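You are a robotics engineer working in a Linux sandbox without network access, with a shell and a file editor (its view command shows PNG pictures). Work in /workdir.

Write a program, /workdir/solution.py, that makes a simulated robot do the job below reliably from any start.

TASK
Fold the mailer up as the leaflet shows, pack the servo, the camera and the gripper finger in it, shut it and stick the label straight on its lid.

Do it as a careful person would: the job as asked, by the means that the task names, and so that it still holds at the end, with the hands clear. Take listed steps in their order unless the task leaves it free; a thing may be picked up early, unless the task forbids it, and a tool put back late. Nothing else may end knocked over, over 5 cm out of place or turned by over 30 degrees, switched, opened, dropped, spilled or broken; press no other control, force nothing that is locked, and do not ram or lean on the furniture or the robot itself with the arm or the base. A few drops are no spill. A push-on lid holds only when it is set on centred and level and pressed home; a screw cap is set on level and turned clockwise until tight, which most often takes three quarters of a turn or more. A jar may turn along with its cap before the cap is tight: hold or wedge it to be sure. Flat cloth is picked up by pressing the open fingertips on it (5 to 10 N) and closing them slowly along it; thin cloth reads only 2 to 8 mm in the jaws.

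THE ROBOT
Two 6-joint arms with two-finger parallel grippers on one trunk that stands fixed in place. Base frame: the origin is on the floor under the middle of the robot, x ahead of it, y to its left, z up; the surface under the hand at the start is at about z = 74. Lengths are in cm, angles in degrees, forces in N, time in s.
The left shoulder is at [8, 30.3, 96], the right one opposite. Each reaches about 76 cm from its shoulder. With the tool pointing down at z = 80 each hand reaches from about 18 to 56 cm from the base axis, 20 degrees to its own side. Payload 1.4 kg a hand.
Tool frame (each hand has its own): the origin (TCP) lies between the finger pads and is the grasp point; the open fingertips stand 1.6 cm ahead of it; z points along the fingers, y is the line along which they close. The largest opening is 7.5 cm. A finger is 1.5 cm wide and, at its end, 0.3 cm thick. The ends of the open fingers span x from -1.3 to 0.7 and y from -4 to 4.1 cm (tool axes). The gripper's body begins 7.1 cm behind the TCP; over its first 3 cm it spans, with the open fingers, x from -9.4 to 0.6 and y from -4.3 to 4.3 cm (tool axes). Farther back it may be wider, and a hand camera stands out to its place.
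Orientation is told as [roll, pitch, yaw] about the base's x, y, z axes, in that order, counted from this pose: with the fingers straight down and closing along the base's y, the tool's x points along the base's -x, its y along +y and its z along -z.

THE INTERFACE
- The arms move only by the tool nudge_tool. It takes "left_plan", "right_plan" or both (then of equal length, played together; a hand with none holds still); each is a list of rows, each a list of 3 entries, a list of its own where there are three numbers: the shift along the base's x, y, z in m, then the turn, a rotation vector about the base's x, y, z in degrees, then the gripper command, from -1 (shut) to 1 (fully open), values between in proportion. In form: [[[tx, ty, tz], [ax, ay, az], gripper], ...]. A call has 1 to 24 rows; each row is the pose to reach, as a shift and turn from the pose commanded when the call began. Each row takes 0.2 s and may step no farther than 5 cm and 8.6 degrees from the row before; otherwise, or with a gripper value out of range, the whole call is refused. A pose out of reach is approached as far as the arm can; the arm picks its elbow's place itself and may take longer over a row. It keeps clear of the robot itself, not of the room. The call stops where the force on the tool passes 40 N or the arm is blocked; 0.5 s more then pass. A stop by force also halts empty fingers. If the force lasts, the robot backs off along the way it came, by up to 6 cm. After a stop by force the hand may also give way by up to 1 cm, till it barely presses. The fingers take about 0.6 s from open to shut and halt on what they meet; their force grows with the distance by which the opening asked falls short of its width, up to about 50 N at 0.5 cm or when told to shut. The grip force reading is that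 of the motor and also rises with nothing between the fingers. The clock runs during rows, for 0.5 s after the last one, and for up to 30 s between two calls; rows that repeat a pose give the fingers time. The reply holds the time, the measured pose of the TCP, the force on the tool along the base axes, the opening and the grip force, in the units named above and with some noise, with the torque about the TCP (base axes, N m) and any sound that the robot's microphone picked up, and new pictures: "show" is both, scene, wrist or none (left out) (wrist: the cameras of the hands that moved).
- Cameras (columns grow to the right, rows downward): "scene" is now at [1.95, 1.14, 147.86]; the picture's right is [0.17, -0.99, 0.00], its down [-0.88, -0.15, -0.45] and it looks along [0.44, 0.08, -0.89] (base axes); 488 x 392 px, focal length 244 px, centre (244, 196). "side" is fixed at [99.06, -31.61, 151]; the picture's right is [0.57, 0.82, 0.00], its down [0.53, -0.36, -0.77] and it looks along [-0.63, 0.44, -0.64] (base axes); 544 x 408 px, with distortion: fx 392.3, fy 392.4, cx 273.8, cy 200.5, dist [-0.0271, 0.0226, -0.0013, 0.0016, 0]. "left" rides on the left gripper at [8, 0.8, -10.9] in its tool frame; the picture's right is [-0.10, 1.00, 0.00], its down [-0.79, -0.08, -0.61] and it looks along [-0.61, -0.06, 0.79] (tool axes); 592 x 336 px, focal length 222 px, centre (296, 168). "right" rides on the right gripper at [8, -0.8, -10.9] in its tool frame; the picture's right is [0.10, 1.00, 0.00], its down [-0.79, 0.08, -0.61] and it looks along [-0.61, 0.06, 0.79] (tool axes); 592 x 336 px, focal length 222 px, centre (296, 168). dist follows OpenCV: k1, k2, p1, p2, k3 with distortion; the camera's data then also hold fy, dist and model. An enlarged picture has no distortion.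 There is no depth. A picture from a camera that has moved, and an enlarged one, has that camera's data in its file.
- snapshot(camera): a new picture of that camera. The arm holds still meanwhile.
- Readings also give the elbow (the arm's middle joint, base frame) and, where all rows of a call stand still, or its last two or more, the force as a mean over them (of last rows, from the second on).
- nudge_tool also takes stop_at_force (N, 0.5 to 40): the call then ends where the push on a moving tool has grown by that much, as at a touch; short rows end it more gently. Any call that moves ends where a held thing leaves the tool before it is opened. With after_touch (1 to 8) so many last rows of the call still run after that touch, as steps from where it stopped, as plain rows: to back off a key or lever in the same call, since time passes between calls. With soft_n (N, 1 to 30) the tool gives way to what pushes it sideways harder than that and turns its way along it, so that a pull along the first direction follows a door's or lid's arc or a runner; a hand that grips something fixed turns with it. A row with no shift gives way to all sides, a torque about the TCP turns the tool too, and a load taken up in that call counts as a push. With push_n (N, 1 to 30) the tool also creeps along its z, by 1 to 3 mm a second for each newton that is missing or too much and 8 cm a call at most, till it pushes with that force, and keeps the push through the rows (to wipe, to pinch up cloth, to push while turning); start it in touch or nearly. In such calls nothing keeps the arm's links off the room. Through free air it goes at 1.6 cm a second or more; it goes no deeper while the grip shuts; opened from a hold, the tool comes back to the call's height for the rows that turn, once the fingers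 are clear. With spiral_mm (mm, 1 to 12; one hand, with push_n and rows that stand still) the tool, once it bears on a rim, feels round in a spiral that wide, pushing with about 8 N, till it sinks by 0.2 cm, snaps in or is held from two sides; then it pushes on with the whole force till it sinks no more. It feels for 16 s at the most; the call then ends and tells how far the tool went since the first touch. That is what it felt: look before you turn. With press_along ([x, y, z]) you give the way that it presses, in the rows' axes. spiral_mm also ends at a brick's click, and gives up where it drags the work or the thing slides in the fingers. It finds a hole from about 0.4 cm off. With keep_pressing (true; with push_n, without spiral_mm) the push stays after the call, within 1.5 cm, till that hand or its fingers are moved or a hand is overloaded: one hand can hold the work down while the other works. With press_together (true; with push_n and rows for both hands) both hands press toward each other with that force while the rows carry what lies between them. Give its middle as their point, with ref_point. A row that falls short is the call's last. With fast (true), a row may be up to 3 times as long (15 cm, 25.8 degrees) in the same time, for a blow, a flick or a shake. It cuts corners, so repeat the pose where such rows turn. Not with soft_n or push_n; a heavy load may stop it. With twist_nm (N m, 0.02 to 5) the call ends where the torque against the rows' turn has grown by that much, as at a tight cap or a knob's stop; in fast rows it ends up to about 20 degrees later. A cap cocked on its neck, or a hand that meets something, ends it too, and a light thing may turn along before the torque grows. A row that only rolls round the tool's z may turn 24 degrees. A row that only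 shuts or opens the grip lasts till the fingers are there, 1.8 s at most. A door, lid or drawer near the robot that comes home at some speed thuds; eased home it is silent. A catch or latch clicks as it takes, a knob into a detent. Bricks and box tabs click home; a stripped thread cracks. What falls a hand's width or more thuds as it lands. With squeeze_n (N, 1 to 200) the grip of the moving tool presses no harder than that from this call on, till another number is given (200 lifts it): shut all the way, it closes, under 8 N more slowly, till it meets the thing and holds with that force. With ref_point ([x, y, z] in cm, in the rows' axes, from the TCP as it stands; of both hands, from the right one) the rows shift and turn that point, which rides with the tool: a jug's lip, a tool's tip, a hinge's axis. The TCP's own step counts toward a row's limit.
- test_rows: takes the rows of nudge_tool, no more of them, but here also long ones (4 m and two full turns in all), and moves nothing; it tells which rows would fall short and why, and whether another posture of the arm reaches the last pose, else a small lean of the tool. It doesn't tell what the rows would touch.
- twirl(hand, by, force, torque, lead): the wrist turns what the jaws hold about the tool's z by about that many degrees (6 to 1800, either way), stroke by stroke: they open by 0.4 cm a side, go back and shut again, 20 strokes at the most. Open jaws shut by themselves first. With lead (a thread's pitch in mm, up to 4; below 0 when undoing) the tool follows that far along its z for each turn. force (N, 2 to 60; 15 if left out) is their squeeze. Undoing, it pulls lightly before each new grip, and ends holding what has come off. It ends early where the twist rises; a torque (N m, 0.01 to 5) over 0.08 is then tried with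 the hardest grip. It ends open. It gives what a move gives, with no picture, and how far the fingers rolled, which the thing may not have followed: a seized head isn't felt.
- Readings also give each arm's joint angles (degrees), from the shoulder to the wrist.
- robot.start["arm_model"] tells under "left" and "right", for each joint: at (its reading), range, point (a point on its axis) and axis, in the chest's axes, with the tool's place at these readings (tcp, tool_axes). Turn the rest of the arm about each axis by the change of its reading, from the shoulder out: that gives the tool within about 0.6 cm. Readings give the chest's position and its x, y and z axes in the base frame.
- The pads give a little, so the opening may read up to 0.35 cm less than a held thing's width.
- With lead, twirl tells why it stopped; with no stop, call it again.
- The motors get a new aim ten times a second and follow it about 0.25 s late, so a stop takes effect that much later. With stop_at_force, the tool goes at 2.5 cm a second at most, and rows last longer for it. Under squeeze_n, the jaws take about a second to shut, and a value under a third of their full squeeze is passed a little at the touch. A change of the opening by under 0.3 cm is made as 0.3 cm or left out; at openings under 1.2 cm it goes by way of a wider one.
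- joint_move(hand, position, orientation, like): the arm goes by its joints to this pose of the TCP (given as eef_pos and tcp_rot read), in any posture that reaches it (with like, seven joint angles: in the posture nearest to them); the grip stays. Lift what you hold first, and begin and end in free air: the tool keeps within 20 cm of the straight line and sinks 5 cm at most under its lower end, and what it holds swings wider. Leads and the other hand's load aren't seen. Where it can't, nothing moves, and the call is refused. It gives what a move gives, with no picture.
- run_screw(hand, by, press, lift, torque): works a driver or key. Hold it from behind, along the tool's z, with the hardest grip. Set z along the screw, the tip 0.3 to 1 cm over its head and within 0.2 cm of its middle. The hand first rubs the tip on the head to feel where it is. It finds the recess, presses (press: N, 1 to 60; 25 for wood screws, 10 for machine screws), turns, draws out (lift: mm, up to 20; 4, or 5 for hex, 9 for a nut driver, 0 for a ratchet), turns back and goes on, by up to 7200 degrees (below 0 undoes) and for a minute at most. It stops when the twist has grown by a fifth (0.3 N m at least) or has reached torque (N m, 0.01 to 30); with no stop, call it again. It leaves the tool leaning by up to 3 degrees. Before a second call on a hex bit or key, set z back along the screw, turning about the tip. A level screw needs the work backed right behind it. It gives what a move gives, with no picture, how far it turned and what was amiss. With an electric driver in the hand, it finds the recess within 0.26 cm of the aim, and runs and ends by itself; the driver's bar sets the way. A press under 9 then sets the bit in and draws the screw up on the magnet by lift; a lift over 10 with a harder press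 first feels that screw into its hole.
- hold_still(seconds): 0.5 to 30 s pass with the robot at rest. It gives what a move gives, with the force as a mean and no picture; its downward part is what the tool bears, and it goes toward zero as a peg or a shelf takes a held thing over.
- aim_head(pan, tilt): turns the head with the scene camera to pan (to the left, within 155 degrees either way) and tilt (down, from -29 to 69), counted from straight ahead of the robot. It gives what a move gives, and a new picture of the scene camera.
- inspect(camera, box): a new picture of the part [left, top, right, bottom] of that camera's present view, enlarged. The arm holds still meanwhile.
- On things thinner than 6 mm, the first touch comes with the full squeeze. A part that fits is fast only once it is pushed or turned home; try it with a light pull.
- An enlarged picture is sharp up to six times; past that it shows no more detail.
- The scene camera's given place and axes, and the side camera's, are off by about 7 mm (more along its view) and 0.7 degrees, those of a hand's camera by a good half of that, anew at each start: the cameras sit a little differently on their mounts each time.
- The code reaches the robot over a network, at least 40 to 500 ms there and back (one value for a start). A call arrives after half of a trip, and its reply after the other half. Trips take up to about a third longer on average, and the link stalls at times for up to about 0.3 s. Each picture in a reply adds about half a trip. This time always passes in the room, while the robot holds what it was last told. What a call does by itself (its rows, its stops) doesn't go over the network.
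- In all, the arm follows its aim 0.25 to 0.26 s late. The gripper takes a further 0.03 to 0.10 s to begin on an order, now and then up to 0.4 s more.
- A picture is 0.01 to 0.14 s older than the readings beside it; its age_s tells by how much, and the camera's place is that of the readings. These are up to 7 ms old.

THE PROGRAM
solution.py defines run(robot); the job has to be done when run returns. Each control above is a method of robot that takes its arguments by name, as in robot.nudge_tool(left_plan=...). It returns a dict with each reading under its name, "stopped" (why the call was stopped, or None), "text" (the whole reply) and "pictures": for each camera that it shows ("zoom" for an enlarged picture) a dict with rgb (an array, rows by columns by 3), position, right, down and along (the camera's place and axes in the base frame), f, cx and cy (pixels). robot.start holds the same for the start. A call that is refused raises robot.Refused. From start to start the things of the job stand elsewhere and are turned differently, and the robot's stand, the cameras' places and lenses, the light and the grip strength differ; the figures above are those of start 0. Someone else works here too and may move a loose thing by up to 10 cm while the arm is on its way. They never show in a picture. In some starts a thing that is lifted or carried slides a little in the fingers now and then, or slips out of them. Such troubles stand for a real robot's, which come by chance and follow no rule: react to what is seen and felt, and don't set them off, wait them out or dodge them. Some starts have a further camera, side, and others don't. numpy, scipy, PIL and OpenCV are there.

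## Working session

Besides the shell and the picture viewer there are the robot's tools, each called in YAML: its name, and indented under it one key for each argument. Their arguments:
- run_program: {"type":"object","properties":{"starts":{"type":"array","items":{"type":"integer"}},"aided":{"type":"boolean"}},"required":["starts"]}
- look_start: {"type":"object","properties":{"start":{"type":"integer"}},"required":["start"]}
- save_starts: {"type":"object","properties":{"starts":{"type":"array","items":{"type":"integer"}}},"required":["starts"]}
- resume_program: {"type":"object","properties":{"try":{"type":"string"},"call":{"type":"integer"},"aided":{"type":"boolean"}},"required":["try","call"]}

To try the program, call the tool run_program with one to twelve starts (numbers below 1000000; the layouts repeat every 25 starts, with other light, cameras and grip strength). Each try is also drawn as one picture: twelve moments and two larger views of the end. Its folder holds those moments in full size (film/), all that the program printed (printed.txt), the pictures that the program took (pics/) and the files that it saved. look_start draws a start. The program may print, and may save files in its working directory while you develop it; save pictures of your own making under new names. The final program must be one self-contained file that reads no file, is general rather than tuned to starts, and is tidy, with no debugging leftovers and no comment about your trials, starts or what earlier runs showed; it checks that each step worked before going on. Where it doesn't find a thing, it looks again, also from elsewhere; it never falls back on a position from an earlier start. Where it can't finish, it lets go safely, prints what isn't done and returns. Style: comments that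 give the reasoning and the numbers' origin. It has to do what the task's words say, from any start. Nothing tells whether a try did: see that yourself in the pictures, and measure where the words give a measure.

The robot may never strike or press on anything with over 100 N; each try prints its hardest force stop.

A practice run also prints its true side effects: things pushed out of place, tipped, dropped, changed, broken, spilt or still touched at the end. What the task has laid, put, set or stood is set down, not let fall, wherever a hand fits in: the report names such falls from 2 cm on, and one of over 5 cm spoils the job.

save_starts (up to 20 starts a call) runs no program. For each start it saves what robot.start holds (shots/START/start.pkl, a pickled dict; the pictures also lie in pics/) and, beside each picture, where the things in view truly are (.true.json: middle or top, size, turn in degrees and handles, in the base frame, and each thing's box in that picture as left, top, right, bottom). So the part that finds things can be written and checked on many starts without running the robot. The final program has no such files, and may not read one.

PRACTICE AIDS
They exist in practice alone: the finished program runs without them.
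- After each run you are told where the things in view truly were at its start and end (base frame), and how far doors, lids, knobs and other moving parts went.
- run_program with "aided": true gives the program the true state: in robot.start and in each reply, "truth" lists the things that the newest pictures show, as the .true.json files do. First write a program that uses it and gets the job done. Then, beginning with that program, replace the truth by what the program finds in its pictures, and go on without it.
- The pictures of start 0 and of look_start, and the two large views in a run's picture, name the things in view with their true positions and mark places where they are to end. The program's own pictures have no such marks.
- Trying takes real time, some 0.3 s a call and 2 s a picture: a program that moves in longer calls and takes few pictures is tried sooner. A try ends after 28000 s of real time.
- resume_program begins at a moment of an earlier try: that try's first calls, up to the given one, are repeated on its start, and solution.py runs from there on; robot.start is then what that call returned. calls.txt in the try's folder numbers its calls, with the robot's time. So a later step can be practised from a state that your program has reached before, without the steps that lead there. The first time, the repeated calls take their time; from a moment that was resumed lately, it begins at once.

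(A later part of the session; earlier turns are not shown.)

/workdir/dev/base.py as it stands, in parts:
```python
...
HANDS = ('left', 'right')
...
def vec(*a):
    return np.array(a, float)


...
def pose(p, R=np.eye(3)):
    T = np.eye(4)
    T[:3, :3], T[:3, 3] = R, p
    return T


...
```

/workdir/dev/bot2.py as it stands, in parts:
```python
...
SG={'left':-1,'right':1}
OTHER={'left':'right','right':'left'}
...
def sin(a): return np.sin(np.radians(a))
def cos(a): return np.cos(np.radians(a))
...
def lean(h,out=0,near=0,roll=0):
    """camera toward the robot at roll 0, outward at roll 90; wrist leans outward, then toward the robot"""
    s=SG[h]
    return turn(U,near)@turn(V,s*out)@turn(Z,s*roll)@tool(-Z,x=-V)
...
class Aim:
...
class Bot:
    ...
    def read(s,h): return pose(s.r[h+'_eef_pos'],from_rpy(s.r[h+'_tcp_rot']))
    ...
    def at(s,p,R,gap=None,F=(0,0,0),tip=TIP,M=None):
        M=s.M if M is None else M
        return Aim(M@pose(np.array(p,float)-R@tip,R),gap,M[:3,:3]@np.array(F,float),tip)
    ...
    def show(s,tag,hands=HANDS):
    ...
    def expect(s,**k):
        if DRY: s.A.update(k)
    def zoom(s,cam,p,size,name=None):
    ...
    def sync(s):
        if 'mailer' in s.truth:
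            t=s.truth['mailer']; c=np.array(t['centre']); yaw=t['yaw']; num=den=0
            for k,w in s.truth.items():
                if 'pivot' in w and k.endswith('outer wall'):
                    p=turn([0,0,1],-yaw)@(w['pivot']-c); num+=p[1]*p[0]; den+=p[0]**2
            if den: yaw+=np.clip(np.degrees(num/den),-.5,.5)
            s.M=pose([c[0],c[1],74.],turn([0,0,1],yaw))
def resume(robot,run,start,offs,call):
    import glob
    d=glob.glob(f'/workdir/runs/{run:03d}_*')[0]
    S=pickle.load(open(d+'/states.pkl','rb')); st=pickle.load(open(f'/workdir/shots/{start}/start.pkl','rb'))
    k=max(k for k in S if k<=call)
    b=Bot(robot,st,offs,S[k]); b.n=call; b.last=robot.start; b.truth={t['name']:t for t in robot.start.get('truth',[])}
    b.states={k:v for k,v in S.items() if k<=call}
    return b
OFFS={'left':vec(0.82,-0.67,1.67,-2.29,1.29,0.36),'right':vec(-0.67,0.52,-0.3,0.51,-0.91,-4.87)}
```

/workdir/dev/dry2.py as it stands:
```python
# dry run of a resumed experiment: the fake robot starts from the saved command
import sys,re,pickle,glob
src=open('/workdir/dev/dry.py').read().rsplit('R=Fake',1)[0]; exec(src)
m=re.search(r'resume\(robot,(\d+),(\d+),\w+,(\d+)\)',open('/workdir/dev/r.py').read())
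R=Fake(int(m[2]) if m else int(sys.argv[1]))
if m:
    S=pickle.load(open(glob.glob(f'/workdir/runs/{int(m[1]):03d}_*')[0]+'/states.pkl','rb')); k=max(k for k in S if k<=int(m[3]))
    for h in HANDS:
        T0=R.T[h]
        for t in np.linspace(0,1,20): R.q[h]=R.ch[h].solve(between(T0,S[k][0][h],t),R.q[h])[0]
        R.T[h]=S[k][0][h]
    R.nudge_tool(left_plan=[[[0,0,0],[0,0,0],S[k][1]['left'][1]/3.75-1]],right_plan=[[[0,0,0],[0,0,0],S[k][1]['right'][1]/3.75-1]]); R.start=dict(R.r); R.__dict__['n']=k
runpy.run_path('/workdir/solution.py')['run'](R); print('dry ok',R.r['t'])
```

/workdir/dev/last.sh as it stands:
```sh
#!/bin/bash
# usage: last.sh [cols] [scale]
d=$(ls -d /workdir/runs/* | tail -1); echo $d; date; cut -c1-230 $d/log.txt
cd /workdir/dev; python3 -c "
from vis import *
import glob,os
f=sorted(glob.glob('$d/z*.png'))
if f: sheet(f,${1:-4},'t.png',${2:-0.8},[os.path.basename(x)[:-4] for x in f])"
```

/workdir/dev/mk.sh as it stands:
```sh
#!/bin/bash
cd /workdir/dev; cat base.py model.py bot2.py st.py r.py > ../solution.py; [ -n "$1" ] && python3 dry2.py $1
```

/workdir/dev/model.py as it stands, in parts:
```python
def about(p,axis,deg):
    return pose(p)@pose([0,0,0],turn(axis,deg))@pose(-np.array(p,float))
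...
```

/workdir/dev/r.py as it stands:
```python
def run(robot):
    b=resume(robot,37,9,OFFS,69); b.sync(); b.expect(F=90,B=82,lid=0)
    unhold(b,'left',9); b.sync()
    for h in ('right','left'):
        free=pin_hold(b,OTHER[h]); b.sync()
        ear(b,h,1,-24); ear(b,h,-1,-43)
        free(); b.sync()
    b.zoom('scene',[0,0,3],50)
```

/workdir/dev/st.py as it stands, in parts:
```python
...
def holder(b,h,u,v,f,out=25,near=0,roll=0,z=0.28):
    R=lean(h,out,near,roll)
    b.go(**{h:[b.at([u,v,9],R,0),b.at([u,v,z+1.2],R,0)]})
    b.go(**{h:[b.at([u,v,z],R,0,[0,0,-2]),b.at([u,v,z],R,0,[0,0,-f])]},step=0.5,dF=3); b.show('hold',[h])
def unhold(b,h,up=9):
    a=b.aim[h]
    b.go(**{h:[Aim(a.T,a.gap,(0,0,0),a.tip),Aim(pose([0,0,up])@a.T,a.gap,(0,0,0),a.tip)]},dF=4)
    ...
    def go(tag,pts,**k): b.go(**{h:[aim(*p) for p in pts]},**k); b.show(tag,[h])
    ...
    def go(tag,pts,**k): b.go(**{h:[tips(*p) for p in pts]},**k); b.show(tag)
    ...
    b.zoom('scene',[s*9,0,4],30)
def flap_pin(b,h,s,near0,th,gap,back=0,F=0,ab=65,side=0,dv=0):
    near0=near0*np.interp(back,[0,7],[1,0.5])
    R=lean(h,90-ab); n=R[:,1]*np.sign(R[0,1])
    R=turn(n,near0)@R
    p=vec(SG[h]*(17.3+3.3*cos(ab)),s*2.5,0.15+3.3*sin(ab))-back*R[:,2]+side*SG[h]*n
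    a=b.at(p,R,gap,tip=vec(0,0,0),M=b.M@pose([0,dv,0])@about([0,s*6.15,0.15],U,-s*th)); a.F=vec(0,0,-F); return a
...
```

View /workdir/runs/038_start9/film.png

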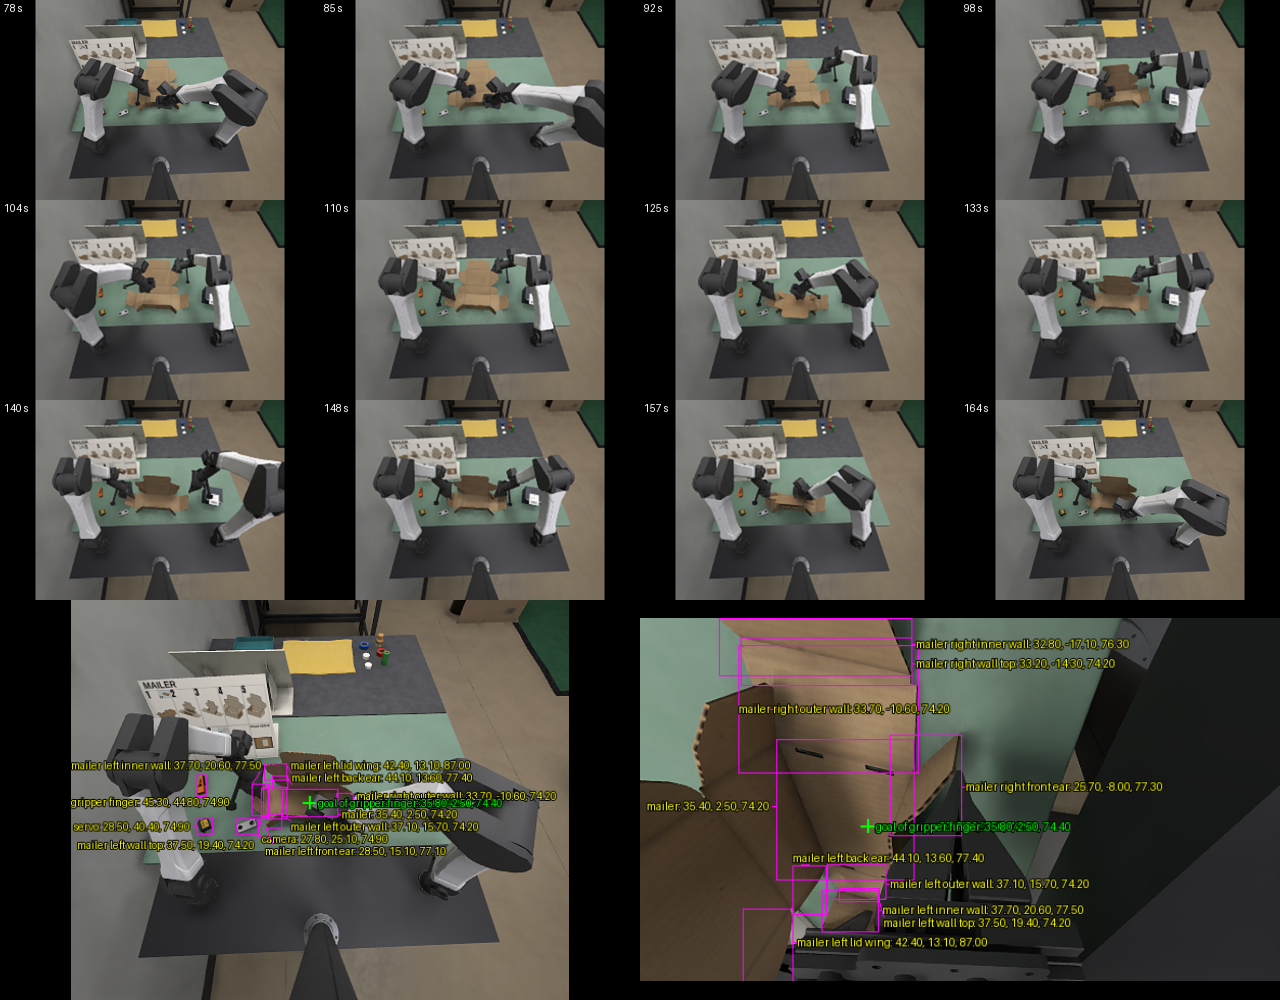

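View /workdir/dev/t.png

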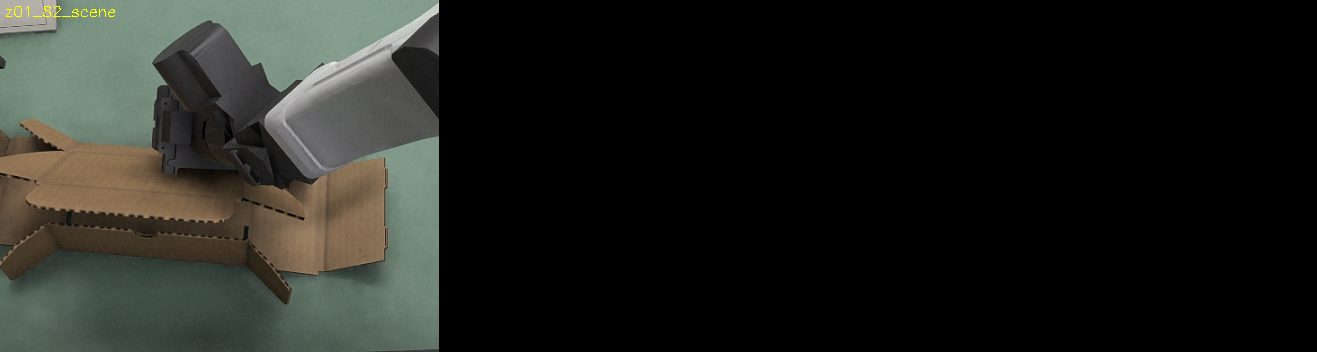

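```bash
cd /workdir/dev && cut -c1-210 ../runs/028_start9/log.txt | head -14; cut -c1-210 ../runs/029_start9/log.txt | head -40
```

```text
2 down  l[-25.3  -0.1  -0.2] e[-0.1 -0.1 -0.2] F[ 0. -1.  3.] g1.99 r[25.3 -0.3 -0.2] e[ 0.1 -0.3 -0.2] F[ 0. -1.  5.] g2.00  M=[41.5, -2.2, 74.1],-100.0,0
3 push  l[-23.3  -0.2  -0.1] e[ 0.3 -0.2 -0.1] F[-12.   2.   3.] g2.10 r[23.6 -0.1 -0.2] e[-0.  -0.1 -0.2] F[12. -2.  2.] g2.11  M=[41.6, -2.1, 74.2],-100.0,0
4 arc21  l[-22.8  -0.    2.7] e[ 0.4 -0.   0.3] F[-11.  -0.   1.] g2.10 r[22.9 -0.1  2.7] e[-0.2 -0.1  0.2] F[11. -0.  1.] g2.11 Lt=12 Li=12.7 Rt=11.3 Ri=12.2 M=[41.6, -2.0, 74.1],-100.0,0
5 carried  l[-22.7   1.3   2.9] e[0.5 1.3 0.5] F[-11.   3.   3.] g2.10 r[23.   0.9  2.9] e[-0.2  0.9  0.5] F[11.  1.  4.] g2.10 Lt=12.9 Li=13.7 Rt=12.8 Ri=13.9 M=[38.5, -1.0, 74.1],-91.0,0
6 arc38  l[-21.4   1.3   4.7] e[0.8 1.3 0.5] F[-9.  0.  6.] g2.07 r[21.9  1.   4.6] e[-0.3  1.   0.4] F[11. -0.  5.] g2.08 Lt=13 Li=33.4 Rt=13.7 Ri=29.6 M=[38.4, -1.0, 74.1],-91.0,0
7 arc50  l[-19.1   1.3   6.1] e[2.2 1.3 0.9] F[-4.  2.  7.] g2.02 r[20.   1.1  5.9] e[-1.2  1.1  0.7] F[ 7.  1. 10.] g2.04 Lt=7 Li=65.1 Rt=5.6 Ri=60.1 M=[38.4, -1.0, 74.2],-91.0,0
8 arc60  l[-16.7   1.2   6.5] e[3.6 1.2 0.6] F[-1.  0.  3.] g2.00 r[16.9  1.1  6.6] e[-3.4  1.1  0.7] F[ 2. -1.  4.] g2.00 Lt=7.6 Li=86.2 Rt=7.7 Ri=86.9 M=[38.4, -1.0, 74.2],-91.0,0
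9 off  l[-24.9  -0.1   8.9] e[ 0.1 -0.1 -0.1] F[ 0. -1. -1.] g2.00 r[24.9  0.   8.9] e[-0.1  0.  -0.1] F[-1.  0. -0.] g2.00 Lt=0.8 Li=42.9 Rt=1.1 Ri=43.6 M=[38.5, -0.6, 74.2],-91.0,0
10 pic 1 None Lt=0.8 Li=42.9 Rt=1.1 Ri=43.6 M=[38.5, -0.6, 74.2],-91.0,0
12 hold  l[-6.4 -0.5 -0.2] e[-0.4 -0.5 -0.4] F[ 0. -1. 19.] g0.00 Lt=0.8 Li=42.9 Rt=1.1 Ri=43.6 M=[38.5, -0.7, 74.1],-91.0,0
13 start  r[24.9  0.3  3.2] e[0.4 0.3 2.4] F[ 2. -1. 15.] g0.00 Lt=0.8 Li=42.9 Rt=1.1 Ri=43.5 M=[38.5, -0.7, 74.1],-91.0,0
14 under  r[20.6  0.   2.4] e[-0.9  0.   1.2] F[ 0. -0.  1.] g0.00 Lt=0.8 Li=42.9 Ro=0.8 Rt=2.6 Ri=48.4 M=[38.5, -0.7, 74.1],-91.0,0
15 up20  r[18.1 -0.2  6.7] e[-0.6 -0.2  0.1] F[ 1.  0. -0.] g0.00 Lt=0.8 Li=42.9 Ro=11.2 Rt=6.1 Ri=67.1 M=[38.5, -0.7, 74.1],-91.0,0
16 up45  r[14.4 -0.1 10. ] e[-0.7 -0.1  0.3] F[ 1.  1. -0.] g0.00 Lt=0.8 Li=42.9 Ri=43.6 M=[38.5, -0.7, 74.1],-91.0,0
13 astride  r[18.7  0.   2.6] e[-0.1  0.  -0.2] F[1. 1. 1.] g5.00 Lt=0.8 Rt=1.1 Ri=43.6 M=[38.5, -0.7, 74.1],-91.0,0
14 pinch  r[18.7 -0.2  2.9] e[-0.1 -0.2 -0.2] F[-0.  1. -1.] g0.21 Lt=0.8 Ro=4.9 Rt=3.6 Ri=53 M=[38.5, -0.7, 74.1],-91.0,0
15 up20  r[17.4 -0.2  6. ] e[-0.5 -0.2  0.1] F[ 0.  1. -2.] g0.21 Lt=0.8 Li=42.9 Ro=28 Rt=2.4 Ri=40.9 M=[38.4, -0.7, 74.1],-91.0,0
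16 up45  r[14.6 -0.2  8.8] e[-0.8 -0.2  0. ] F[ 1.  1. -3.] g0.21 Lt=0.8 Li=42.9 Ro=54.5 Ri=29.2 M=[38.4, -0.7, 74.2],-91.0,0
17 up70  r[11.2 -0.3 10. ] e[-0.6 -0.3 -0.4] F[ 2. -4. -3.] g0.21 Lt=0.8 Li=42.9 Ro=77.6 Rt=-1.3 Ri=23 M=[38.4, -0.7, 74.2],-91.0,0
18 up85  r[ 8.6 -0.2 10.1] e[-0.6 -0.2 -0.6] F[ 5. -5. -3.] g0.21 Lt=0.8 Li=42.9 Ro=93.6 Rt=-2 Ri=19.6 M=[38.5, -0.8, 74.2],-91.0,0
21 free  r[13.8 -0.1 15.1] e[-0.2 -0.1  0. ] F[-1. -0. -2.] g3.01 Lt=0.8 Li=42.9 Ro=43.9 Ri=38.1 M=[38.5, -0.8, 74.1],-91.0,0
22 behind  r[20.  -0.2  8.4] e[-0.  -0.2 -0.1] F[ 0. -1.  2.] g0.00 Lt=0.8 Li=42.9 Ro=43.9 Ri=38.1 M=[38.5, -0.8, 74.1],-91.0,0
23 push  r[14.7 -0.3  9.3] e[-0.3 -0.3 -0.2] F[ 1. -1.  0.] g0.00 Lt=0.8 Li=42.9 Ro=50.4 Rt=0.9 Ri=42.5 M=[38.5, -0.8, 74.1],-91.0,0
24 push  r[ 9.5  0.  11.2] e[-0.5  0.   0.2] F[ 1. -1.  0.] g0.00 Lt=0.8 Li=42.9 Ro=74.5 Rt=2.1 Ri=47.5 M=[38.5, -0.8, 74.1],-91.0,0
25 push  r[ 6.5 -0.1 10.7] e[-0.3 -0.1 -0.1] F[ 2. -2.  1.] g0.00 Lt=0.8 Li=42.9 Ro=84.3 Rt=3.7 Ri=55.4 M=[38.5, -0.8, 74.1],-91.0,0
26 over160  r[5.1 0.  8.4] e[-0.   0.  -0.3] F[-0. -0.  3.] g2.99 Lt=0.8 Li=42.9 Ro=72.5 Rt=10.3 Ri=109.2 M=[38.5, -0.8, 74.1],-91.0,0
27 over180  r[ 5.8 -0.1  6.1] e[ 0.8 -0.1 -1.1] F[-1.  2.  2.] g6.08 Lt=0.8 Ro=34 Rt=11 Ri=154.7 M=[38.5, -0.8, 74.1],-91.0,0
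28 over195  r[ 5.7 -0.2  5.3] e[ 0.5 -0.2 -0.7] F[ 2. -1.  3.] g5.58 Lt=0.8 Ro=30.7 Rt=9.7 Ri=154.8 M=[38.5, -0.8, 74.1],-91.0,0
29 over210  r[ 5.  -0.2  4.4] e[-0.1 -0.2 -0.5] F[ 1. -1.  2.] g4.88 Lt=0.8 Ro=37.8 Rt=8 Ri=154.8 M=[38.5, -0.8, 74.1],-91.0,0
30 over225  r[ 5.1 -0.2  3.7] e[-0.8 -0.2 -0.2] F[ 1. -1.  2.] g3.98 Lt=0.8 Ro=39.9 Rt=6.7 Ri=152.6 M=[38.5, -0.8, 74.1],-91.0,0
31 over240  r[5.2 0.1 3.3] e[-1.7  0.1  0.1] F[ 0. -1.  1.] g3.08 Lt=0.8 Ro=38.3 Rt=4.1 Ri=141.3 M=[38.5, -0.8, 74.1],-91.0,0
32 over255  r[6.1 0.1 2.8] e[-1.9  0.1  0.1] F[ 1. -2.  1.] g1.98 Lt=0.8 Ro=39.1 Rt=4.8 Ri=140.4 M=[38.5, -0.8, 74.1],-91.0,0
33 over265  r[7.  0.3 2.4] e[-1.8  0.3 -0. ] F[ 1. -1.  0.] g1.18 Lt=0.8 Ro=35.6 Rt=1.5 Ri=89.9 M=[38.5, -0.8, 74.1],-91.0,0
34 pic 1 None Lt=0.8 Ro=35.6 Rt=1.5 Ri=89.5 M=[38.5, -0.8, 74.1],-91.0,0
35 squeeze  r[8.2 0.1 1.9] e[-1.3  0.1 -0.4] F[-1.  1.  0.] g0.00 Lt=0.8 Ro=35.6 Rt=1.5 Ri=89.4 M=[38.5, -0.8, 74.1],-91.0,0
36 pic 2 None Lt=0.8 Ro=35.6 Rt=1.5 Ri=89.4 M=[38.5, -0.8, 74.1],-91.0,0
37 open  r[ 9.2 -0.3  1.9] e[-0.3 -0.3 -0.4] F[-1. -0.  0.] g3.00 Lt=0.8 Ro=33.7 Rt=0.5 Ri=83.7 M=[38.5, -0.8, 74.1],-91.0,0
38 off  r[ 9.3 -0.1 12. ] e[-0.2 -0.1  0. ] F[-0. -1. -1.] g3.00 Lt=0.8 Li=42.8 Ro=33.6 Ri=82.6 M=[38.5, -0.8, 74.1],-91.0,0
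39 pic 3 None Lt=0.8 Li=42.8 Ro=33.6 Ri=82.6 M=[38.5, -0.8, 74.1],-91.0,0
```

```bash
cd /workdir/dev && cp st.py st_old1.py && python3 - <<'E'
s=open('st.py').read()
keep=s[:s.index("def flap_pin")]
keep+='''def back_ears(b):
    def aim(h,u,z,F=(0,0),gap=2,out=8):
        R=lean(h,out=out); return b.at([SG[h]*u,9,z],R,gap,[-SG[h]*F[0],0,F[1]],vec(0,SG[h]*np.sign(R[0,1])*gap/2,1.6))
    def both(pts,**k): b.go(**{h:[aim(h,*p) for p in pts] for h in HANDS},**k)
    both([(17,12),(16.6,1.5)]); both([(16.6,0,(0,-2.5))],step=0.35); b.show('down')
    both([(15.3,0,(2,-2.5)),(15.1,0,(7.5,-2))],step=0.5,dF=1.5); b.show('push')
    def arc(a): return 9.49+5.6*cos(a),5.8*sin(a),(np.interp(a,[0,15,25,40,60],[7.5,7.5,5.5,3.5,2.5]),np.interp(a,[0,6,30],[-1,0.3,0.5]))
    for k in ((3,6,9,12,15,18,21),(25,30,35,40),(47,55,62)):
        both([arc(a) for a in k],step=0.5); b.expect(Lbe=k[-1],Rbe=k[-1]); b.show(f'arc{k[-1]}')
    both([(14.5,5,(0.5,0)),(17,4.5)],step=1.); b.expect(Lbe=28,Rbe=28); b.show('off')
    def P(a,F=0):
        return 9.49+4.3*cos(a)+0.5*sin(a),0.14+4.3*sin(a)-0.5*cos(a),(F*sin(a),F*cos(a)),0,np.interp(a,[45,110],[8,20])
    both([(16.5,4.5,(0,0),0),(16.3,1.2,(0,0),0)],step=1.5); b.show('beside')
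    for k in (((14.6,1.5,(1,0.3),0),(13.3,2.4,(1.5,0.5),0),(11.8,3.6,(1.8,0.4),0),P(90,2)),(P(110,2.2),P(130,2.3),P(150,2.4)),(P(162,2.5),P(172,2.5))):
        both(k,step=1,hold=1); b.show('fold')
    both([P(a,F) for a,F in ((160,2),(140,1.3),(120,0.7),(100,0),(80,0))]+[(13,11,(0,0),0)],step=2); b.expect(Lbe=93,Rbe=93); b.show('off')
def front_wall(b,top=148):
    h='right'
    def E(v,z,F=(0,0),gap=2):
        R=lean(h,0,7,90); return b.at([3.5,v,z],R,gap,[0,*F],vec(0,-np.sign(R[1,1])*gap/2,1.6))
    def P(al,F=0,r=5.6):
        n=vec(0,sin(al),cos(al))
        return b.at(vec(3.5,-6.15-r*cos(al),0.14+r*sin(al))-0.45*n,lean(h,np.interp(al,[60,110],[0,20]),np.interp(al,[60,150],[7,3]),90),0,F*n)
    b.go(right=[E(-12,10),E(-14.2,5),E(-14.2,1.5)]); b.go(right=E(-14.2,0,(0,-2.5)),step=0.35); b.show('down',[h])
    b.go(right=[E(-13,0,(2,-2.5)),E(-12.8,0,(8,-2))],step=0.5,dF=1.5); b.show('push',[h])
    def arc(a): return E(-6.15-6.65*cos(a),6.8*sin(a),(np.interp(a,[0,15,35,55],[8,8,5.5,4]),np.interp(a,[0,10,20,55],[-1,1.5,2.3,1.5])))
    for k in ((3,6,9,12),(15,18,21,25),(30,35,40,45,50,55)):
        b.go(right=[arc(a) for a in k],step=0.5); b.expect(F=k[-1]); b.show(f'arc{k[-1]}',[h])
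    b.go(right=[E(-12,5,(1,0)),E(-14,4.5),E(-13.6,4.5,gap=0),E(-13.4,1.1,gap=0)],step=1.5); b.expect(F=24); b.show('before',[h])
    b.go(right=[E(-12.4,1.4,(2,0.5),0),E(-11.6,2.7,(2.5,1.5),0),E(-10.4,3.8,(3,1.5),0)],step=1); b.show('lift',[h])
    for al in (65,90,115,135,top):
        b.go(right=P(al,np.interp(al,[65,135,150],[3.3,4.5,9])),step=1.5,hold=1); b.expect(F=al); b.show(f'fold{al}',[h])
    b.go(right=[P(al,F) for al,F in ((135,3),(110,1.5),(85,0),(65,0))],step=2); b.expect(F=80); b.show('up',[h])
    b.go(right=b.at([8,-10,11],lean(h,20,5,90),0)); b.show('off',[h])
def wall_hold(b,h,F0=80,f=8):
    s=SG[h]
    def pin(gap,r=5.3,F=0,back=0):
        R=lean(h,22,90-F0,90); return b.at(vec(s*6,-6.15-r*cos(F0),0.14+r*sin(F0))-back*R[:,2],R,gap,[0,0,-F],vec(0,0,0))
    b.go(**{h:[pin(4.5,back=6),pin(4.5)]}); b.show('astride',[h])
    b.go(**{h:pin(0)},hold=2); b.go(**{h:pin(0,F=f)},dF=3); b.show('hold',[h])
    def free():
        b.go(**{h:pin(0)},dF=4); b.go(**{h:pin(2.5)},hold=1); b.go(**{h:pin(2.5,back=6)}); b.show('free',[h])
    return free
def front_ear(b,h,e0,F0=80,top=174):
    s=SG[h]; name=h[0].upper()+'fe'
    W=b.M@about([0,-6.15,0.14],U,90-F0)
    def P(a,F=0,z=3,r=4.4,off=0.8):
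        d=vec(s*cos(a),sin(a),0); n=vec(-s*sin(a),cos(a),0)
        R=lean(h,np.interp(a,[0,60,170],[8,22,20]),np.interp(a,[0,90,160],[0,-5,-10]),np.interp(a,[40,130],[90,0]))
        return b.at(vec(s*9.49,-6.15,z)+r*d-np.interp(a,[110,160],[off,off*0.9])*n,R,0,F*n,M=W)
    a=P(e0,off=2.2)
    b.go(**{h:[Aim(pose(-7*a.T[:3,2])@a.T,0),a]}); b.show('behind',[h]); last=e0
    for a in (45,90,120,150,165,top):
        b.expect(**{name:a})
        b.go(**{h:[P(x,np.interp(x,[e0,e0+15,170],[0,1.5,2.5])) for x in np.arange(a,last,-12)[::-1]]},step=2); b.show(f'ear{a}',[h]); last=a
    b.go(**{h:[P(a,F) for a,F in ((165,2),(150,1.5),(135,1),(120,0.6),(105,0),(90,0))]},step=2); b.expect(**{name:92}); b.show('back',[h])
    a=P(90,off=1.4); b.go(**{h:[a,Aim(pose(-9*a.T[:3,2])@a.T,0)]}); b.show('off',[h])
def back_wall(b,h='left'):
    s=SG[h]
    def pin(B,phi,gap,F=0,back=0):
        R=lean(h,0,phi-90); a=b.at(vec(s*9.45,9.3,4.4)-back*R[:,2],R,gap,tip=vec(0,0,0),M=b.M@about([0,6.15,0.14],U,B)); a.F=vec(0,0,-F); return a
    for B0,B1,phi in ((0,55,85),(24,84,56),(42,91,46)):
        b.go(**{h:[pin(B0,phi,3.5,back=6),pin(B0,phi,3.5)]}); b.show('astride',[h])
        b.go(**{h:pin(B0,phi,0)},hold=2); b.show('pinch',[h])
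        b.go(**{h:[pin(B,phi,0,5) for B in np.linspace(B0,B1,6)[1:]]},step=1.5); b.expect(B=B1); b.show(f'up{B1}',[h])
        if B1>90: break
        B=0.6*(B1-14.5)
        b.go(**{h:[pin(B,phi,0,2) for B in np.linspace(B1,B,4)[1:]]},step=1.5); b.expect(B=B)
        b.go(**{h:pin(B,phi,3)},hold=1); b.go(**{h:pin(B,phi,3.5,back=5)}); b.show('free',[h])
    b.go(**{h:pin(B1,phi,0,12)},dF=3); b.show('hold',[h])
'''
open('st.py','w').write(keep)
open('r.py','w').write('''def run(robot):
    b=resume(robot,28,9,OFFS,10); b.sync()
    back_ears(b); b.sync()
    b.go(right=b.at([20,-5,14],lean('right',8),0))
    holder(b,'left',-6,0,24,out=28); b.sync()
    front_wall(b)
    unhold(b,'left',9); b.sync(); b.zoom('scene',[0,0,3],55)
    for h in ('right','left'):
        free=wall_hold(b,OTHER[h]); b.sync()
        front_ear(b,h,-12)
        free(); b.sync()
    b.go(right=b.at([20,-5,14],lean('right',8),0))
    b.zoom('scene',[0,0,3],55)
    back_wall(b)
    b.zoom('scene',[0,0,3],55)
''')
E
./mk.sh; CLEAR=1 python3 dry2.py 9 | cut -c1-190 | grep -E "body|w5|w4|cam|motor|fore|HANDS|UNRE|dry|rror"
```

```text
before r ['fb-F 0.7'] [ 61.  33. 115.  29.  96. -28.]
NEAR 42 (2.8, 'w5', 'body')
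NEAR 43 (2.8, 'w5', 'body')
NEAR 44 (2.3, 'w5', 'body')
NEAR 57 (2.3, 'fb', 'body')
NEAR 58 (2.3, 'fb', 'body')Traceback (most recent call last):
  File "/workdir/dev/dry2.py", line 13, in <module>
    runpy.run_path('/workdir/solution.py')['run'](R); print('dry ok',R.r['t'])
    ~~~~~~~~~~~~~~~~~~~~~~~~~~~~~~~~~~~~~~~~~~~~~^^^
  File "/workdir/solution.py", line 400, in run
    back_wall(b)
    ~~~~~~~~~^^^
  File "/workdir/solution.py", line 379, in back_wall
    b.go(**{h:[pin(B0,phi,3.5,back=6),pin(B0,phi,3.5)]}); b.show('astride',[h])
    ~~~~^^^^^^^^^^^^^^^^^^^^^^^^^^^^^^^^^^^^^^^^^^^^^^^^
  File "/workdir/solution.py", line 192, in go
    C,q[h],play[h]=s.command(h,mid.T,mid.F,mid.tip,q[h],play[h])
                   ~~~~~~~~~^^^^^^^^^^^^^^^^^^^^^^^^^^^^^^^^^^^^
  File "/workdir/solution.py", line 172, in command
    if e>0.1: raise RuntimeError(f'unreachable {h} {apply(inv(s.M)@T,TIP)} {q} {e:.2f}')
              ^^^^^^^^^^^^^^^^^^^^^^^^^^^^^^^^^^^^^^^^^^^^^^^^^^^^^^^^^^^^^^^^^^^^^^^^^^
RuntimeError: unreachable left [-9.45  9.68  8.78] [23.94 78.55 10.29 88.   88.05 22.75] 1.37
```

```bash
cd /workdir/dev && python3 - <<'E'
s=open('st.py').read()
s=s.replace("((0,55,85),(24,84,56),(42,91,46))","((0,52,90),(22,80,62),(39,91,46))")
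s=s.replace("b.go(**{h:[pin(B0,phi,3.5,back=6),pin(B0,phi,3.5)]})","b.go(**{h:[pin(B0,phi+10,3.5,back=5),pin(B0,phi,3.5)]})").replace("b.go(**{h:pin(B,phi,3.5,back=5)})","b.go(**{h:pin(B,phi,3.5,back=4)})")
open('st.py','w').write(s)
E
./mk.sh; CLEAR=1 python3 dry2.py 9 | cut -c1-190 | tail -15
```

```text
off l [] [ 21.  16. 111.  41.  72. -19.]
free r [] [ 42.   6. 131.  21.  81. -47.]
astride l [] [25. 66. 47. 67. 90. 24.]
pinch l ['fa-Lbe 0.2', 'fb-Lbe 0.2'] [25. 66. 47. 67. 90. 24.]
up52 l ['fa-Lbe 0.2', 'fb-Lbe 0.2', 'cam-F 0.1', 'cam-Lfe 0.2'] [ 38.  29. 131. -26. 118.  25.]
free l [] [ 30.  34.  95.  31. 101.  27.]
astride l [] [25. 69. 41. 75. 88. 24.]
pinch l ['fa-Lbe 0.1', 'fb-Lbe 0.1'] [25. 69. 41. 75. 88. 24.]
up80 l ['fa-Lfe 0.3', 'fa-Lbe 0.1', 'fb-Lfe 0.3', 'fb-Lbe 0.1'] [ 40.  29. 135. -29. 120.  27.]
free l [] [29. 41. 82. 47. 95. 27.]
astride l [] [26. 62. 55. 68. 88. 24.]
pinch l ['fa-Lbe 0.1', 'fb-Lbe 0.1'] [26. 62. 55. 68. 88. 24.]
up91 l ['fa-Lfe 0.2', 'fa-Lbe 0.1', 'fb-Lfe 0.2', 'fb-Lbe 0.1', 'body-Lfe 0.8'] [ 40.  30. 133. -22. 117.  28.]
hold l ['fa-Lfe 0.2', 'fa-Lbe 0.1', 'fb-Lfe 0.2', 'fb-Lbe 0.1', 'body-Lfe 0.8'] [ 40.  30. 133. -22. 117.  28.]
dry ok 131.10000000000002
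```

```bash
cd /workdir/dev && sed -i 's/((0,52,90),(22,80,62),(39,91,46))/((0,44,90),(18,74,65),(36,91,47))/' st.py && ./mk.sh; CLEAR=1 python3 dry2.py 9 | cut -c1-190 | tail -13
```

```text
astride l [] [25. 66. 47. 67. 90. 24.]
pinch l ['fa-Lbe 0.2', 'fb-Lbe 0.2'] [25. 66. 47. 67. 90. 24.]
up44 l ['fa-Lbe 0.2', 'fb-Lbe 0.2', 'cam-F 0.6'] [ 35.  29. 122. -11. 113.  26.]
free l [] [29. 39. 87. 39. 98. 27.]
astride l [] [25. 73. 34. 79. 87. 23.]
pinch l ['fa-Lbe 0.2', 'fb-Lbe 0.2'] [25. 73. 34. 79. 87. 23.]
up74 l ['fa-Lbe 0.2', 'fb-Lbe 0.2'] [ 39.  29. 132. -23. 118.  27.]
free l [] [28. 42. 80. 49. 95. 27.]
astride l [] [25. 65. 48. 73. 87. 24.]
pinch l ['fa-Lbe 0.1', 'fb-Lbe 0.1'] [25. 65. 48. 73. 87. 24.]
up91 l ['fa-Lfe 0.2', 'fa-Lbe 0.1', 'fb-Lfe 0.2', 'fb-Lbe 0.1', 'body-Lfe 0.6'] [ 40.  30. 134. -24. 118.  28.]
hold l ['fa-Lfe 0.2', 'fa-Lbe 0.1', 'fb-Lfe 0.2', 'fb-Lbe 0.1', 'body-Lfe 0.6'] [ 40.  30. 134. -24. 118.  28.]
dry ok 131.30000000000004
```

resume_program:
  try: "028_start9"
  call: 10
  aided: true

```text
start 9: the program ran to its end; ended at 170 s after 81 calls; force stops 0; side effects: spares box left back ear is still touched; picture: runs/039_start9/film.png
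truly, at the start (base frame, cm): mailer middle [41.5, -2.2, 74.1], turned -100.0 degrees; servo middle [28.5, 40.4, 74.9], turned 28.0 degrees; mailer inside top [41.9, -2.3, 74.3], turned -100.0 degrees; camera middle [27.8, 25.1, 74.9], turned 112.0 degrees; gripper finger middle [45.3, 44.8, 74.9], turned 16.0 degrees; label middle [33.0, -38.2, 81.5], turned -105.0 degrees; mailer left front ear middle [34.4, 11.6, 74.1], turned to -0.0 degrees (shut 90.0, open 0.0); label feeder middle [37.1, -39.3, 77.7], turned -105.0 degrees; mailer left inner wall middle [45.2, 18.1, 74.1], turned to 0.0 degrees (shut 90.0, open 0.0); mailer left wall top middle [44.5, 14.5, 74.1], turned to 0.0 degrees (shut 90.0, open 0.0); mailer left outer wall middle [43.9, 10.8, 74.1], turned to 0.0 degrees (shut 90.0, open 0.0); mailer front wall middle [32.1, -0.5, 74.1], turned to 0.0 degrees (shut 90.0, open 0.0); mailer left back ear middle [53.0, 8.2, 74.1], turned to 0.0 degrees (shut 90.0, open 0.0); mailer right inner wall middle [37.8, -22.5, 74.1], turned to 0.0 degrees (shut 90.0, open 0.0); mailer right wall top middle [38.5, -18.9, 74.1], turned to 0.0 degrees (shut 90.0, open 0.0); mailer back wall middle [50.9, -3.9, 74.1], turned to -0.0 degrees (shut 90.0, open 0.0)
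truly, at the end (base frame, cm): mailer middle [38.9, -0.8, 74.1], turned -88.0 degrees; servo middle [28.5, 40.4, 74.9], turned 28.0 degrees; mailer inside top [39.3, -0.8, 74.3], turned -88.0 degrees; camera middle [27.8, 25.1, 74.9], turned 112.0 degrees; gripper finger middle [45.3, 44.8, 74.9], turned 16.0 degrees; label middle [33.0, -38.2, 81.5], turned -105.0 degrees; mailer left back ear middle [42.6, 8.9, 77.8], turned to 89.0 degrees (shut 90.0, open 0.0); mailer left outer wall middle [38.6, 12.5, 74.2], turned to 0.1 degrees (shut 90.0, open 0.0); mailer left wall top middle [38.5, 16.2, 74.2], turned to 0.7 degrees (shut 90.0, open 0.0); mailer left inner wall middle [38.4, 19.0, 76.5], turned to 42.0 degrees (shut 90.0, open 0.0); mailer back wall middle [45.6, -0.6, 77.5], turned to 80.8 degrees (shut 90.0, open 0.0); mailer left lid wing middle [46.8, 10.7, 86.8], turned to 0.1 degrees (shut 90.0, open 0.0); mailer left front ear middle [29.2, 11.2, 74.2], turned to 0.0 degrees (shut 90.0, open 0.0); mailer right inner wall middle [39.5, -20.5, 76.5], turned to 42.5 degrees (shut 90.0, open 0.0); mailer lid middle [47.1, -0.5, 86.8], turned to -0.0 degrees (shut 90.0, open 0.0); mailer front wall middle [29.4, -1.0, 74.2], turned to 0.2 degrees (shut 90.0, open 0.0)
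truly, parts that move: mailer left front ear turns from 90 (shut) to 0 (open) degrees: -0 at the start, -0 to -0 on the way, 0 at the end; mailer left inner wall turns from 90 (shut) to 0 (open) degrees: 0 at the start, 0 to 42.9 on the way, 42 at the end; mailer left wall top turns from 90 (shut) to 0 (open) degrees: 0 at the start, 0 to 0.8 on the way, 0.7 at the end; mailer left outer wall turns from 90 (shut) to 0 (open) degrees: 0 at the start, 0 to 0.3 on the way, 0.1 at the end; mailer front wall turns from 90 (shut) to 0 (open) degrees: 0 at the start, 0 to 8.8 on the way, 0.2 at the end; mailer left back ear turns from 90 (shut) to 0 (open) degrees: 0 at the start, 0 to 170.5 on the way, 89 at the end; mailer right inner wall turns from 90 (shut) to 0 (open) degrees: 0 at the start, 0 to 43.6 on the way, 42.5 at the end; mailer right wall top turns from 90 (shut) to 0 (open) degrees: 0 at the start, 0 to 1.1 on the way, 0.8 at the end
```

```bash
cd /workdir/dev && ./last.sh 3 0.9 | sed 's/ L[ti]=[0-9.]*//g; s/ R[ti]=[0-9.]*//g'
```

```text
/workdir/runs/039_start9
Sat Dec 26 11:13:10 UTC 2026
12 down  l[-16.6   8.7  -0.2] e[ 0.  -0.3 -0.2] F[-1. -0.  4.] g2.00 r[16.4  9.  -0.2] e[-0.2 -0.  -0.2] F[-0.  3.  5.] g2.00 M=[38.5, -0.6, 74.2],-91.0,0
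13 push  l[-14.6   8.8  -0.1] e[ 0.5 -0.2 -0.1] F[-7.  2.  1.] g2.07 r[14.9  8.8 -0.2] e[-0.2 -0.2 -0.2] F[ 7. -1.  1.] g2.06 M=[38.5, -0.5, 74.2],-91.0,0
14 arc21  l[-14.3   9.    2.4] e[0.5 0.  0.3] F[-6. -1.  1.] g2.05 r[14.4  9.2  2.3] e[-0.3  0.2  0.3] F[5. 1. 0.] g2.05 Lbe=25.4 Rbe=24.9 M=[38.7, -0.5, 74.2],-91.0,0
15 arc40  l[-13.1   9.1   4.2] e[0.7 0.1 0.5] F[-3. -3. -0.] g2.01 r[13.3  9.3  4.1] e[-0.5  0.3  0.4] F[ 3. -2. -1.] g2.02 Lbe=46.1 Rbe=46.4 M=[38.8, -0.5, 74.1],-91.0,0
16 arc62  l[-10.7   9.3   5.8] e[1.4 0.3 0.7] F[-1. -4.  0.] g2.00 r[10.9  9.1  5.4] e[-1.3  0.1  0.3] F[ 1. -0.  0.] g2.00 Lbe=18.7 Rbe=19.3 M=[38.8, -0.4, 74.2],-91.0,0
17 off  l[-16.9   8.8   4.2] e[ 0.1 -0.2 -0.3] F[ 2.  3. -0.] g2.00 r[16.9  8.9  4.3] e[-0.1 -0.1 -0.2] F[-1.  3. -0.] g2.00 Lbe=18.7 Rbe=19.3 M=[38.8, -0.4, 74.2],-91.0,0
18 beside  l[-16.3   8.9   1.4] e[ 0.  -0.1  0.2] F[ 0. -1.  1.] g0.00 r[16.2  8.8  1.2] e[-0.1 -0.2  0. ] F[ 1. -2. -0.] g0.00 Lbe=18.7 Rbe=19.3 M=[38.8, -0.4, 74.2],-91.0,0
19 fold  l[-9.8  9.2  5. ] e[0.2 0.2 0.6] F[-1.  1.  1.] g0.00 r[9.8 9.3 5. ] e[-0.2  0.3  0.5] F[-0.  4.  0.] g0.00 Lbe=87.7 Rbe=88.4 M=[38.9, -0.4, 74.2],-91.0,0
20 fold  l[-5.7  9.1  2.4] e[ 0.4  0.1 -0.3] F[-0. -1.  1.] g0.00 r[5.6 9.  2.6] e[-0.4  0.  -0.1] F[ 0. -1.  1.] g0.00 Lbe=147.9 Rbe=147.1 M=[38.9, -0.4, 74.1],-91.0,0
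21 fold  l[-5.3  9.   0.8] e[ 0.   0.  -0.4] F[0. 1. 1.] g0.00 r[5.2 9.  0.9] e[-0.1 -0.  -0.3] F[ 0. -2.  2.] g0.00 Lbe=170.5 Rbe=169.5 M=[38.9, -0.4, 74.1],-91.0,0
22 off  l[-13.1   8.8  10.8] e[-0.1 -0.2 -0.2] F[ 0.  3. -0.] g0.00 r[12.8  8.9 11. ] e[-0.2 -0.1 -0. ] F[ 0. -2.  0.] g0.00 Lbe=88.6 Rbe=88.7 M=[38.6, -0.5, 74.1],-91.0,0
25 hold  l[-6.6 -0.4 -0.2] e[-0.6 -0.4 -0.5] F[-1. -4. 26.] g0.00 Lbe=90.7 M=[38.7, -0.5, 74.1],-91.0,0
27 down  r[  3.7 -14.3   0.1] e[ 0.2 -0.1  0.1] F[ 1. -1.  5.] g2.00 Lbe=90.9 M=[38.7, -0.5, 74.1],-91.0,0
28 push  r[  3.8 -12.7   0.2] e[0.3 0.1 0.2] F[ 2. -8.  2.] g2.07 Lbe=91.2 M=[38.8, -0.5, 74.1],-91.0,0
29 arc12  r[  4.  -12.1   1.4] e[ 0.5  0.5 -0.1] F[ 2. -6. -3.] g2.06 F=8.8 Lbe=92.2 M=[39.1, -0.5, 74.1],-90.0,0
30 arc25  r[ 2.2 -8.2  4.3] e[-1.3  4.   1.4] F[-0.  0. -1.] g2.00 Lbe=92.4 M=[39.1, -0.5, 74.1],-89.0,0
31 arc55  r[ 2.8 -7.4  6.5] e[-0.7  2.5  0.9] F[-0. -1. -1.] g2.00 Lbe=92.4 M=[39.1, -0.5, 74.1],-89.0,0
32 before  r[  3.7 -13.3   1.2] e[0.2 0.1 0.1] F[0. 0. 1.] g0.00 Lbe=92.4 Rbe=88.5 M=[39.1, -0.5, 74.1],-89.0,0
33 lift  r[ 3.  -8.6  4.5] e[-0.5  1.8  0.7] F[-1.  0. -1.] g0.00 Lbe=92.4 M=[39.1, -0.5, 74.1],-89.0,0
34 fold65  r[ 2.9 -7.   5.9] e[-0.6  2.   0.8] F[ 0.  0. -2.] g0.00 Lbe=92.5 M=[39.1, -0.5, 74.1],-89.0,0
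35 fold90  r[ 2.9 -4.2  6.7] e[-0.6  2.4  0.9] F[-1.  1. -0.] g0.00 Lbe=92.5 Rbe=88.5 M=[39.1, -0.5, 74.1],-89.0,0
36 fold115  r[ 3.5 -2.   6. ] e[-0.   2.2  0.6] F[-0. -0.  0.] g0.00 Lbe=92.5 Rbe=88.5 M=[39.1, -0.5, 74.1],-89.0,0
37 fold135  r[ 3.5 -0.9  4.2] e[ 0.   1.6 -0.2] F[ 1. -1.  1.] g0.00 Lbe=92.5 Rbe=88.5 M=[39.1, -0.5, 74.1],-89.0,0
38 fold148  r[ 4.3 -0.1  2.5] e[ 0.8  1.5 -1. ] F[ 1. -1.  0.] g0.00 Lbe=92.4 Rbe=88.5 M=[39.1, -0.5, 74.1],-89.0,0
39 up  r[ 3.4 -8.8  5. ] e[-0.1  0.1 -0.1] F[ 2. -2. -1.] g0.00 Lbe=92.4 M=[39.1, -0.5, 74.1],-89.0,0
40 off  r[ 7.9 -9.7 11. ] e[-0.1  0.3  0. ] F[-2.  1. -0.] g0.00 Lbe=92.3 M=[39.1, -0.5, 74.1],-89.0,0
42 pic 1 None Lbe=88.6 M=[39.1, -0.6, 74.2],-89.0,0
43 astride  l[-5.9 -7.2  5.6] e[ 0.1 -0.2  0.2] F[-2. -2.  0.] g4.47 Lbe=88.6 M=[39.1, -0.6, 74.2],-89.0,0
45 hold  l[-7.5 -8.7  3.9] e[-1.5 -1.6 -1.5] F[ 0. -1.  1.] g0.00 Lbe=88.6 M=[39.1, -0.6, 74.2],-89.0,0
46 behind  r[13.5 -9.6  2.2] e[ 0.1  0.1 -0.3] F[-0. -1.  1.] g0.00 Lbe=88.6 M=[39.1, -0.6, 74.2],-89.0,0
47 ear45  r[12.2 -2.8  4. ] e[-1.   1.3  0.6] F[ 1. -2.  0.] g0.00 Rbe=88.5 M=[39.1, -0.6, 74.2],-89.0,0
48 ear90  r[ 9.1 -2.1  3.9] e[-1.2  0.3  0.2] F[ 0. -2.  0.] g0.00 Rbe=88.5 M=[39.1, -0.6, 74.2],-89.0,0
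49 ear120  r[ 7.2 -3.1  3.8] e[-0.8 -0.6  0.1] F[ 1. -1.  0.] g0.00 Rbe=88.5 M=[39.1, -0.6, 74.2],-89.0,0
50 ear150  r[ 5.4 -5.1  3.7] e[-0.6 -1.2  0.3] F[ 0. -0.  2.] g0.00 Rbe=88.5 M=[39.1, -0.6, 74.2],-89.0,0
51 ear165  r[ 5.6 -6.9  2.9] e[ 0.1 -2.  -0.4] F[-1.  2. -0.] g0.00 Rbe=88.5 M=[39.1, -0.6, 74.2],-89.0,0
52 ear174  r[ 5.6 -7.6  2.8] e[ 0.5 -2.1 -0.3] F[-0.  1. -2.] g0.00 Rbe=88.5 M=[39.1, -0.6, 74.2],-89.0,0
53 back  r[10.4 -2.4  3.5] e[ 0.1 -0.1 -0.2] F[ 0. -0. -1.] g0.00 Rbe=88.5 M=[39.1, -0.6, 74.2],-89.0,0
54 off  r[14.1 -3.1 11.9] e[-0.1 -0.1 -0.2] F[ 1. -1. -2.] g0.00 Rbe=88.5 M=[39.1, -0.6, 74.2],-89.0,0
57 free  l[-8.1 -8.2 10.9] e[ 0.2 -0.1  0.1] F[ 0.  1. -0.] g2.50 Rbe=88.5 M=[39.1, -0.6, 74.2],-89.0,0
58 astride  r[ 6.4 -7.   5.1] e[ 0.4  0.1 -0.2] F[ 2. -1.  1.] g4.51 Rbe=88.5 M=[39.1, -0.6, 74.2],-89.0,0
60 hold  r[ 7.4 -8.4  4. ] e[ 1.4 -1.3 -1.4] F[-1. -0. -0.] g0.00 Rbe=88.5 M=[39.1, -0.6, 74.2],-89.0,0
61 behind  l[-13.3  -9.8   2.3] e[ 0.  -0.1 -0.1] F[-1. -0.  2.] g0.00 Rbe=88.5 M=[39.1, -0.6, 74.2],-89.0,0
62 ear45  l[-12.3  -3.1   4. ] e[0.9 1.  0.6] F[-1. -2.  0.] g0.00 Lbe=88.6 M=[39.1, -0.6, 74.2],-89.0,0
63 ear90  l[-9.1 -2.   4. ] e[1.2 0.3 0.3] F[-1. -2.  1.] g0.00 Lbe=88.6 M=[39.1, -0.6, 74.2],-89.0,0
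64 ear120  l[-7.1 -3.2  3.8] e[ 0.8 -0.7  0.1] F[ 1. -1.  1.] g0.00 Lbe=88.6 M=[39.1, -0.6, 74.2],-89.0,0
65 ear150  l[-5.8 -5.3  3.4] e[ 0.3 -1.5 -0.1] F[-1.  0.  0.] g0.00 Lbe=88.6 M=[39.1, -0.6, 74.2],-89.0,0
66 ear165  l[-5.5 -6.7  3. ] e[-0.  -1.8 -0.2] F[ 0.  2. -0.] g0.00 Lbe=88.6 M=[39.1, -0.6, 74.2],-89.0,0
67 ear174  l[-5.7 -7.6  2.8] e[-0.5 -2.1 -0.4] F[ 1.  1. -1.] g0.00 Lbe=88.6 M=[39.1, -0.6, 74.2],-89.0,0
68 back  l[-10.5  -2.3   3.6] e[-0.2 -0.  -0.1] F[1. 2. 0.] g0.00 Lbe=88.6 M=[39.1, -0.6, 74.2],-89.0,0
69 off  l[-14.2  -3.4  11.8] e[-0.  -0.4 -0.3] F[ 1. -1. -2.] g0.00 Lbe=88.6 M=[39.1, -0.6, 74.2],-89.0,0
72 free  r[ 8.2 -7.7 10.8] e[-0.   0.3 -0.1] F[-0.  1. -1.] g2.50 Lbe=88.6 M=[39.1, -0.6, 74.2],-89.0,0
74 pic 2 None Lbe=88.6 M=[39.1, -0.6, 74.2],-89.0,0
75 astride  l[-9.5  9.2  4.7] e[-0.  -0.1  0.3] F[-1. -4. -1.] g3.50 Lbe=88.6 M=[39.1, -0.6, 74.2],-89.0,0
76 pinch  l[-9.5  9.2  4.7] e[-0.  -0.1  0.3] F[-1. -0. -0.] g0.21 Lbe=89.5 M=[39.1, -0.6, 74.2],-89.0,0
77 up44  l[-9.6  5.   5. ] e[-0.1 -0.4 -0.4] F[1. 1. 5.] g0.21 B=42.5 Lbe=89.7 M=[39.2, -0.6, 74.1],-89.0,0
80 free  l[-9.5  6.3  8.5] e[-0.1 -0.3 -0.5] F[ 1.  3. -1.] g3.51 B=14.3 Lbe=88.5 M=[39.0, -0.6, 74.2],-89.0,0
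81 astride  l[-9.5  7.4  5. ] e[-0.1 -0.5 -0.2] F[1. 4. 1.] g3.51 B=14.3 Lbe=88.5 M=[39.0, -0.6, 74.2],-89.0,0
82 pinch  l[-9.3  7.7  5.1] e[ 0.1 -0.1 -0. ] F[1. 3. 1.] g0.21 B=14.3 Lbe=89.7 M=[39.0, -0.7, 74.2],-89.0,0
83 up74  l[-9.7  2.4  3.8] e[-0.2 -0.6 -0.6] F[-1.  2.  3.] g0.21 B=68.6 Lbe=88.9 M=[38.9, -0.6, 74.1],-88.0,0
86 free  l[-9.2  5.6  9.3] e[ 0.3  0.1 -0.1] F[ 1.  4. -1.] g3.51 B=26 Lbe=88.6 M=[38.8, -0.7, 74.2],-89.0,0
87 astride  l[-9.5  6.2  5.7] e[-0.  -0.   0.2] F[-1. -3. -0.] g3.51 B=26 Lbe=88.6 M=[38.8, -0.7, 74.2],-89.0,0
88 pinch  l[-9.5  6.2  5.7] e[-0.   0.   0.2] F[ 0. -1.  0.] g0.21 B=26 Lbe=89.3 M=[38.8, -0.7, 74.2],-89.0,0
89 up91  l[-9.5  1.4  3.2] e[-0.1 -0.4 -0.1] F[-0.  0.  6.] g0.21 B=80.4 Lbe=89.1 M=[38.9, -0.8, 74.1],-88.0,0
90 hold  l[-9.7  1.4  3. ] e[-0.2 -0.5 -0.2] F[-0. -3. 13.] g0.21 B=80.8 Lbe=89 M=[38.9, -0.8, 74.2],-88.0,0
91 pic 3 None B=80.8 Lbe=89 M=[38.9, -0.8, 74.1],-88.0,0
```

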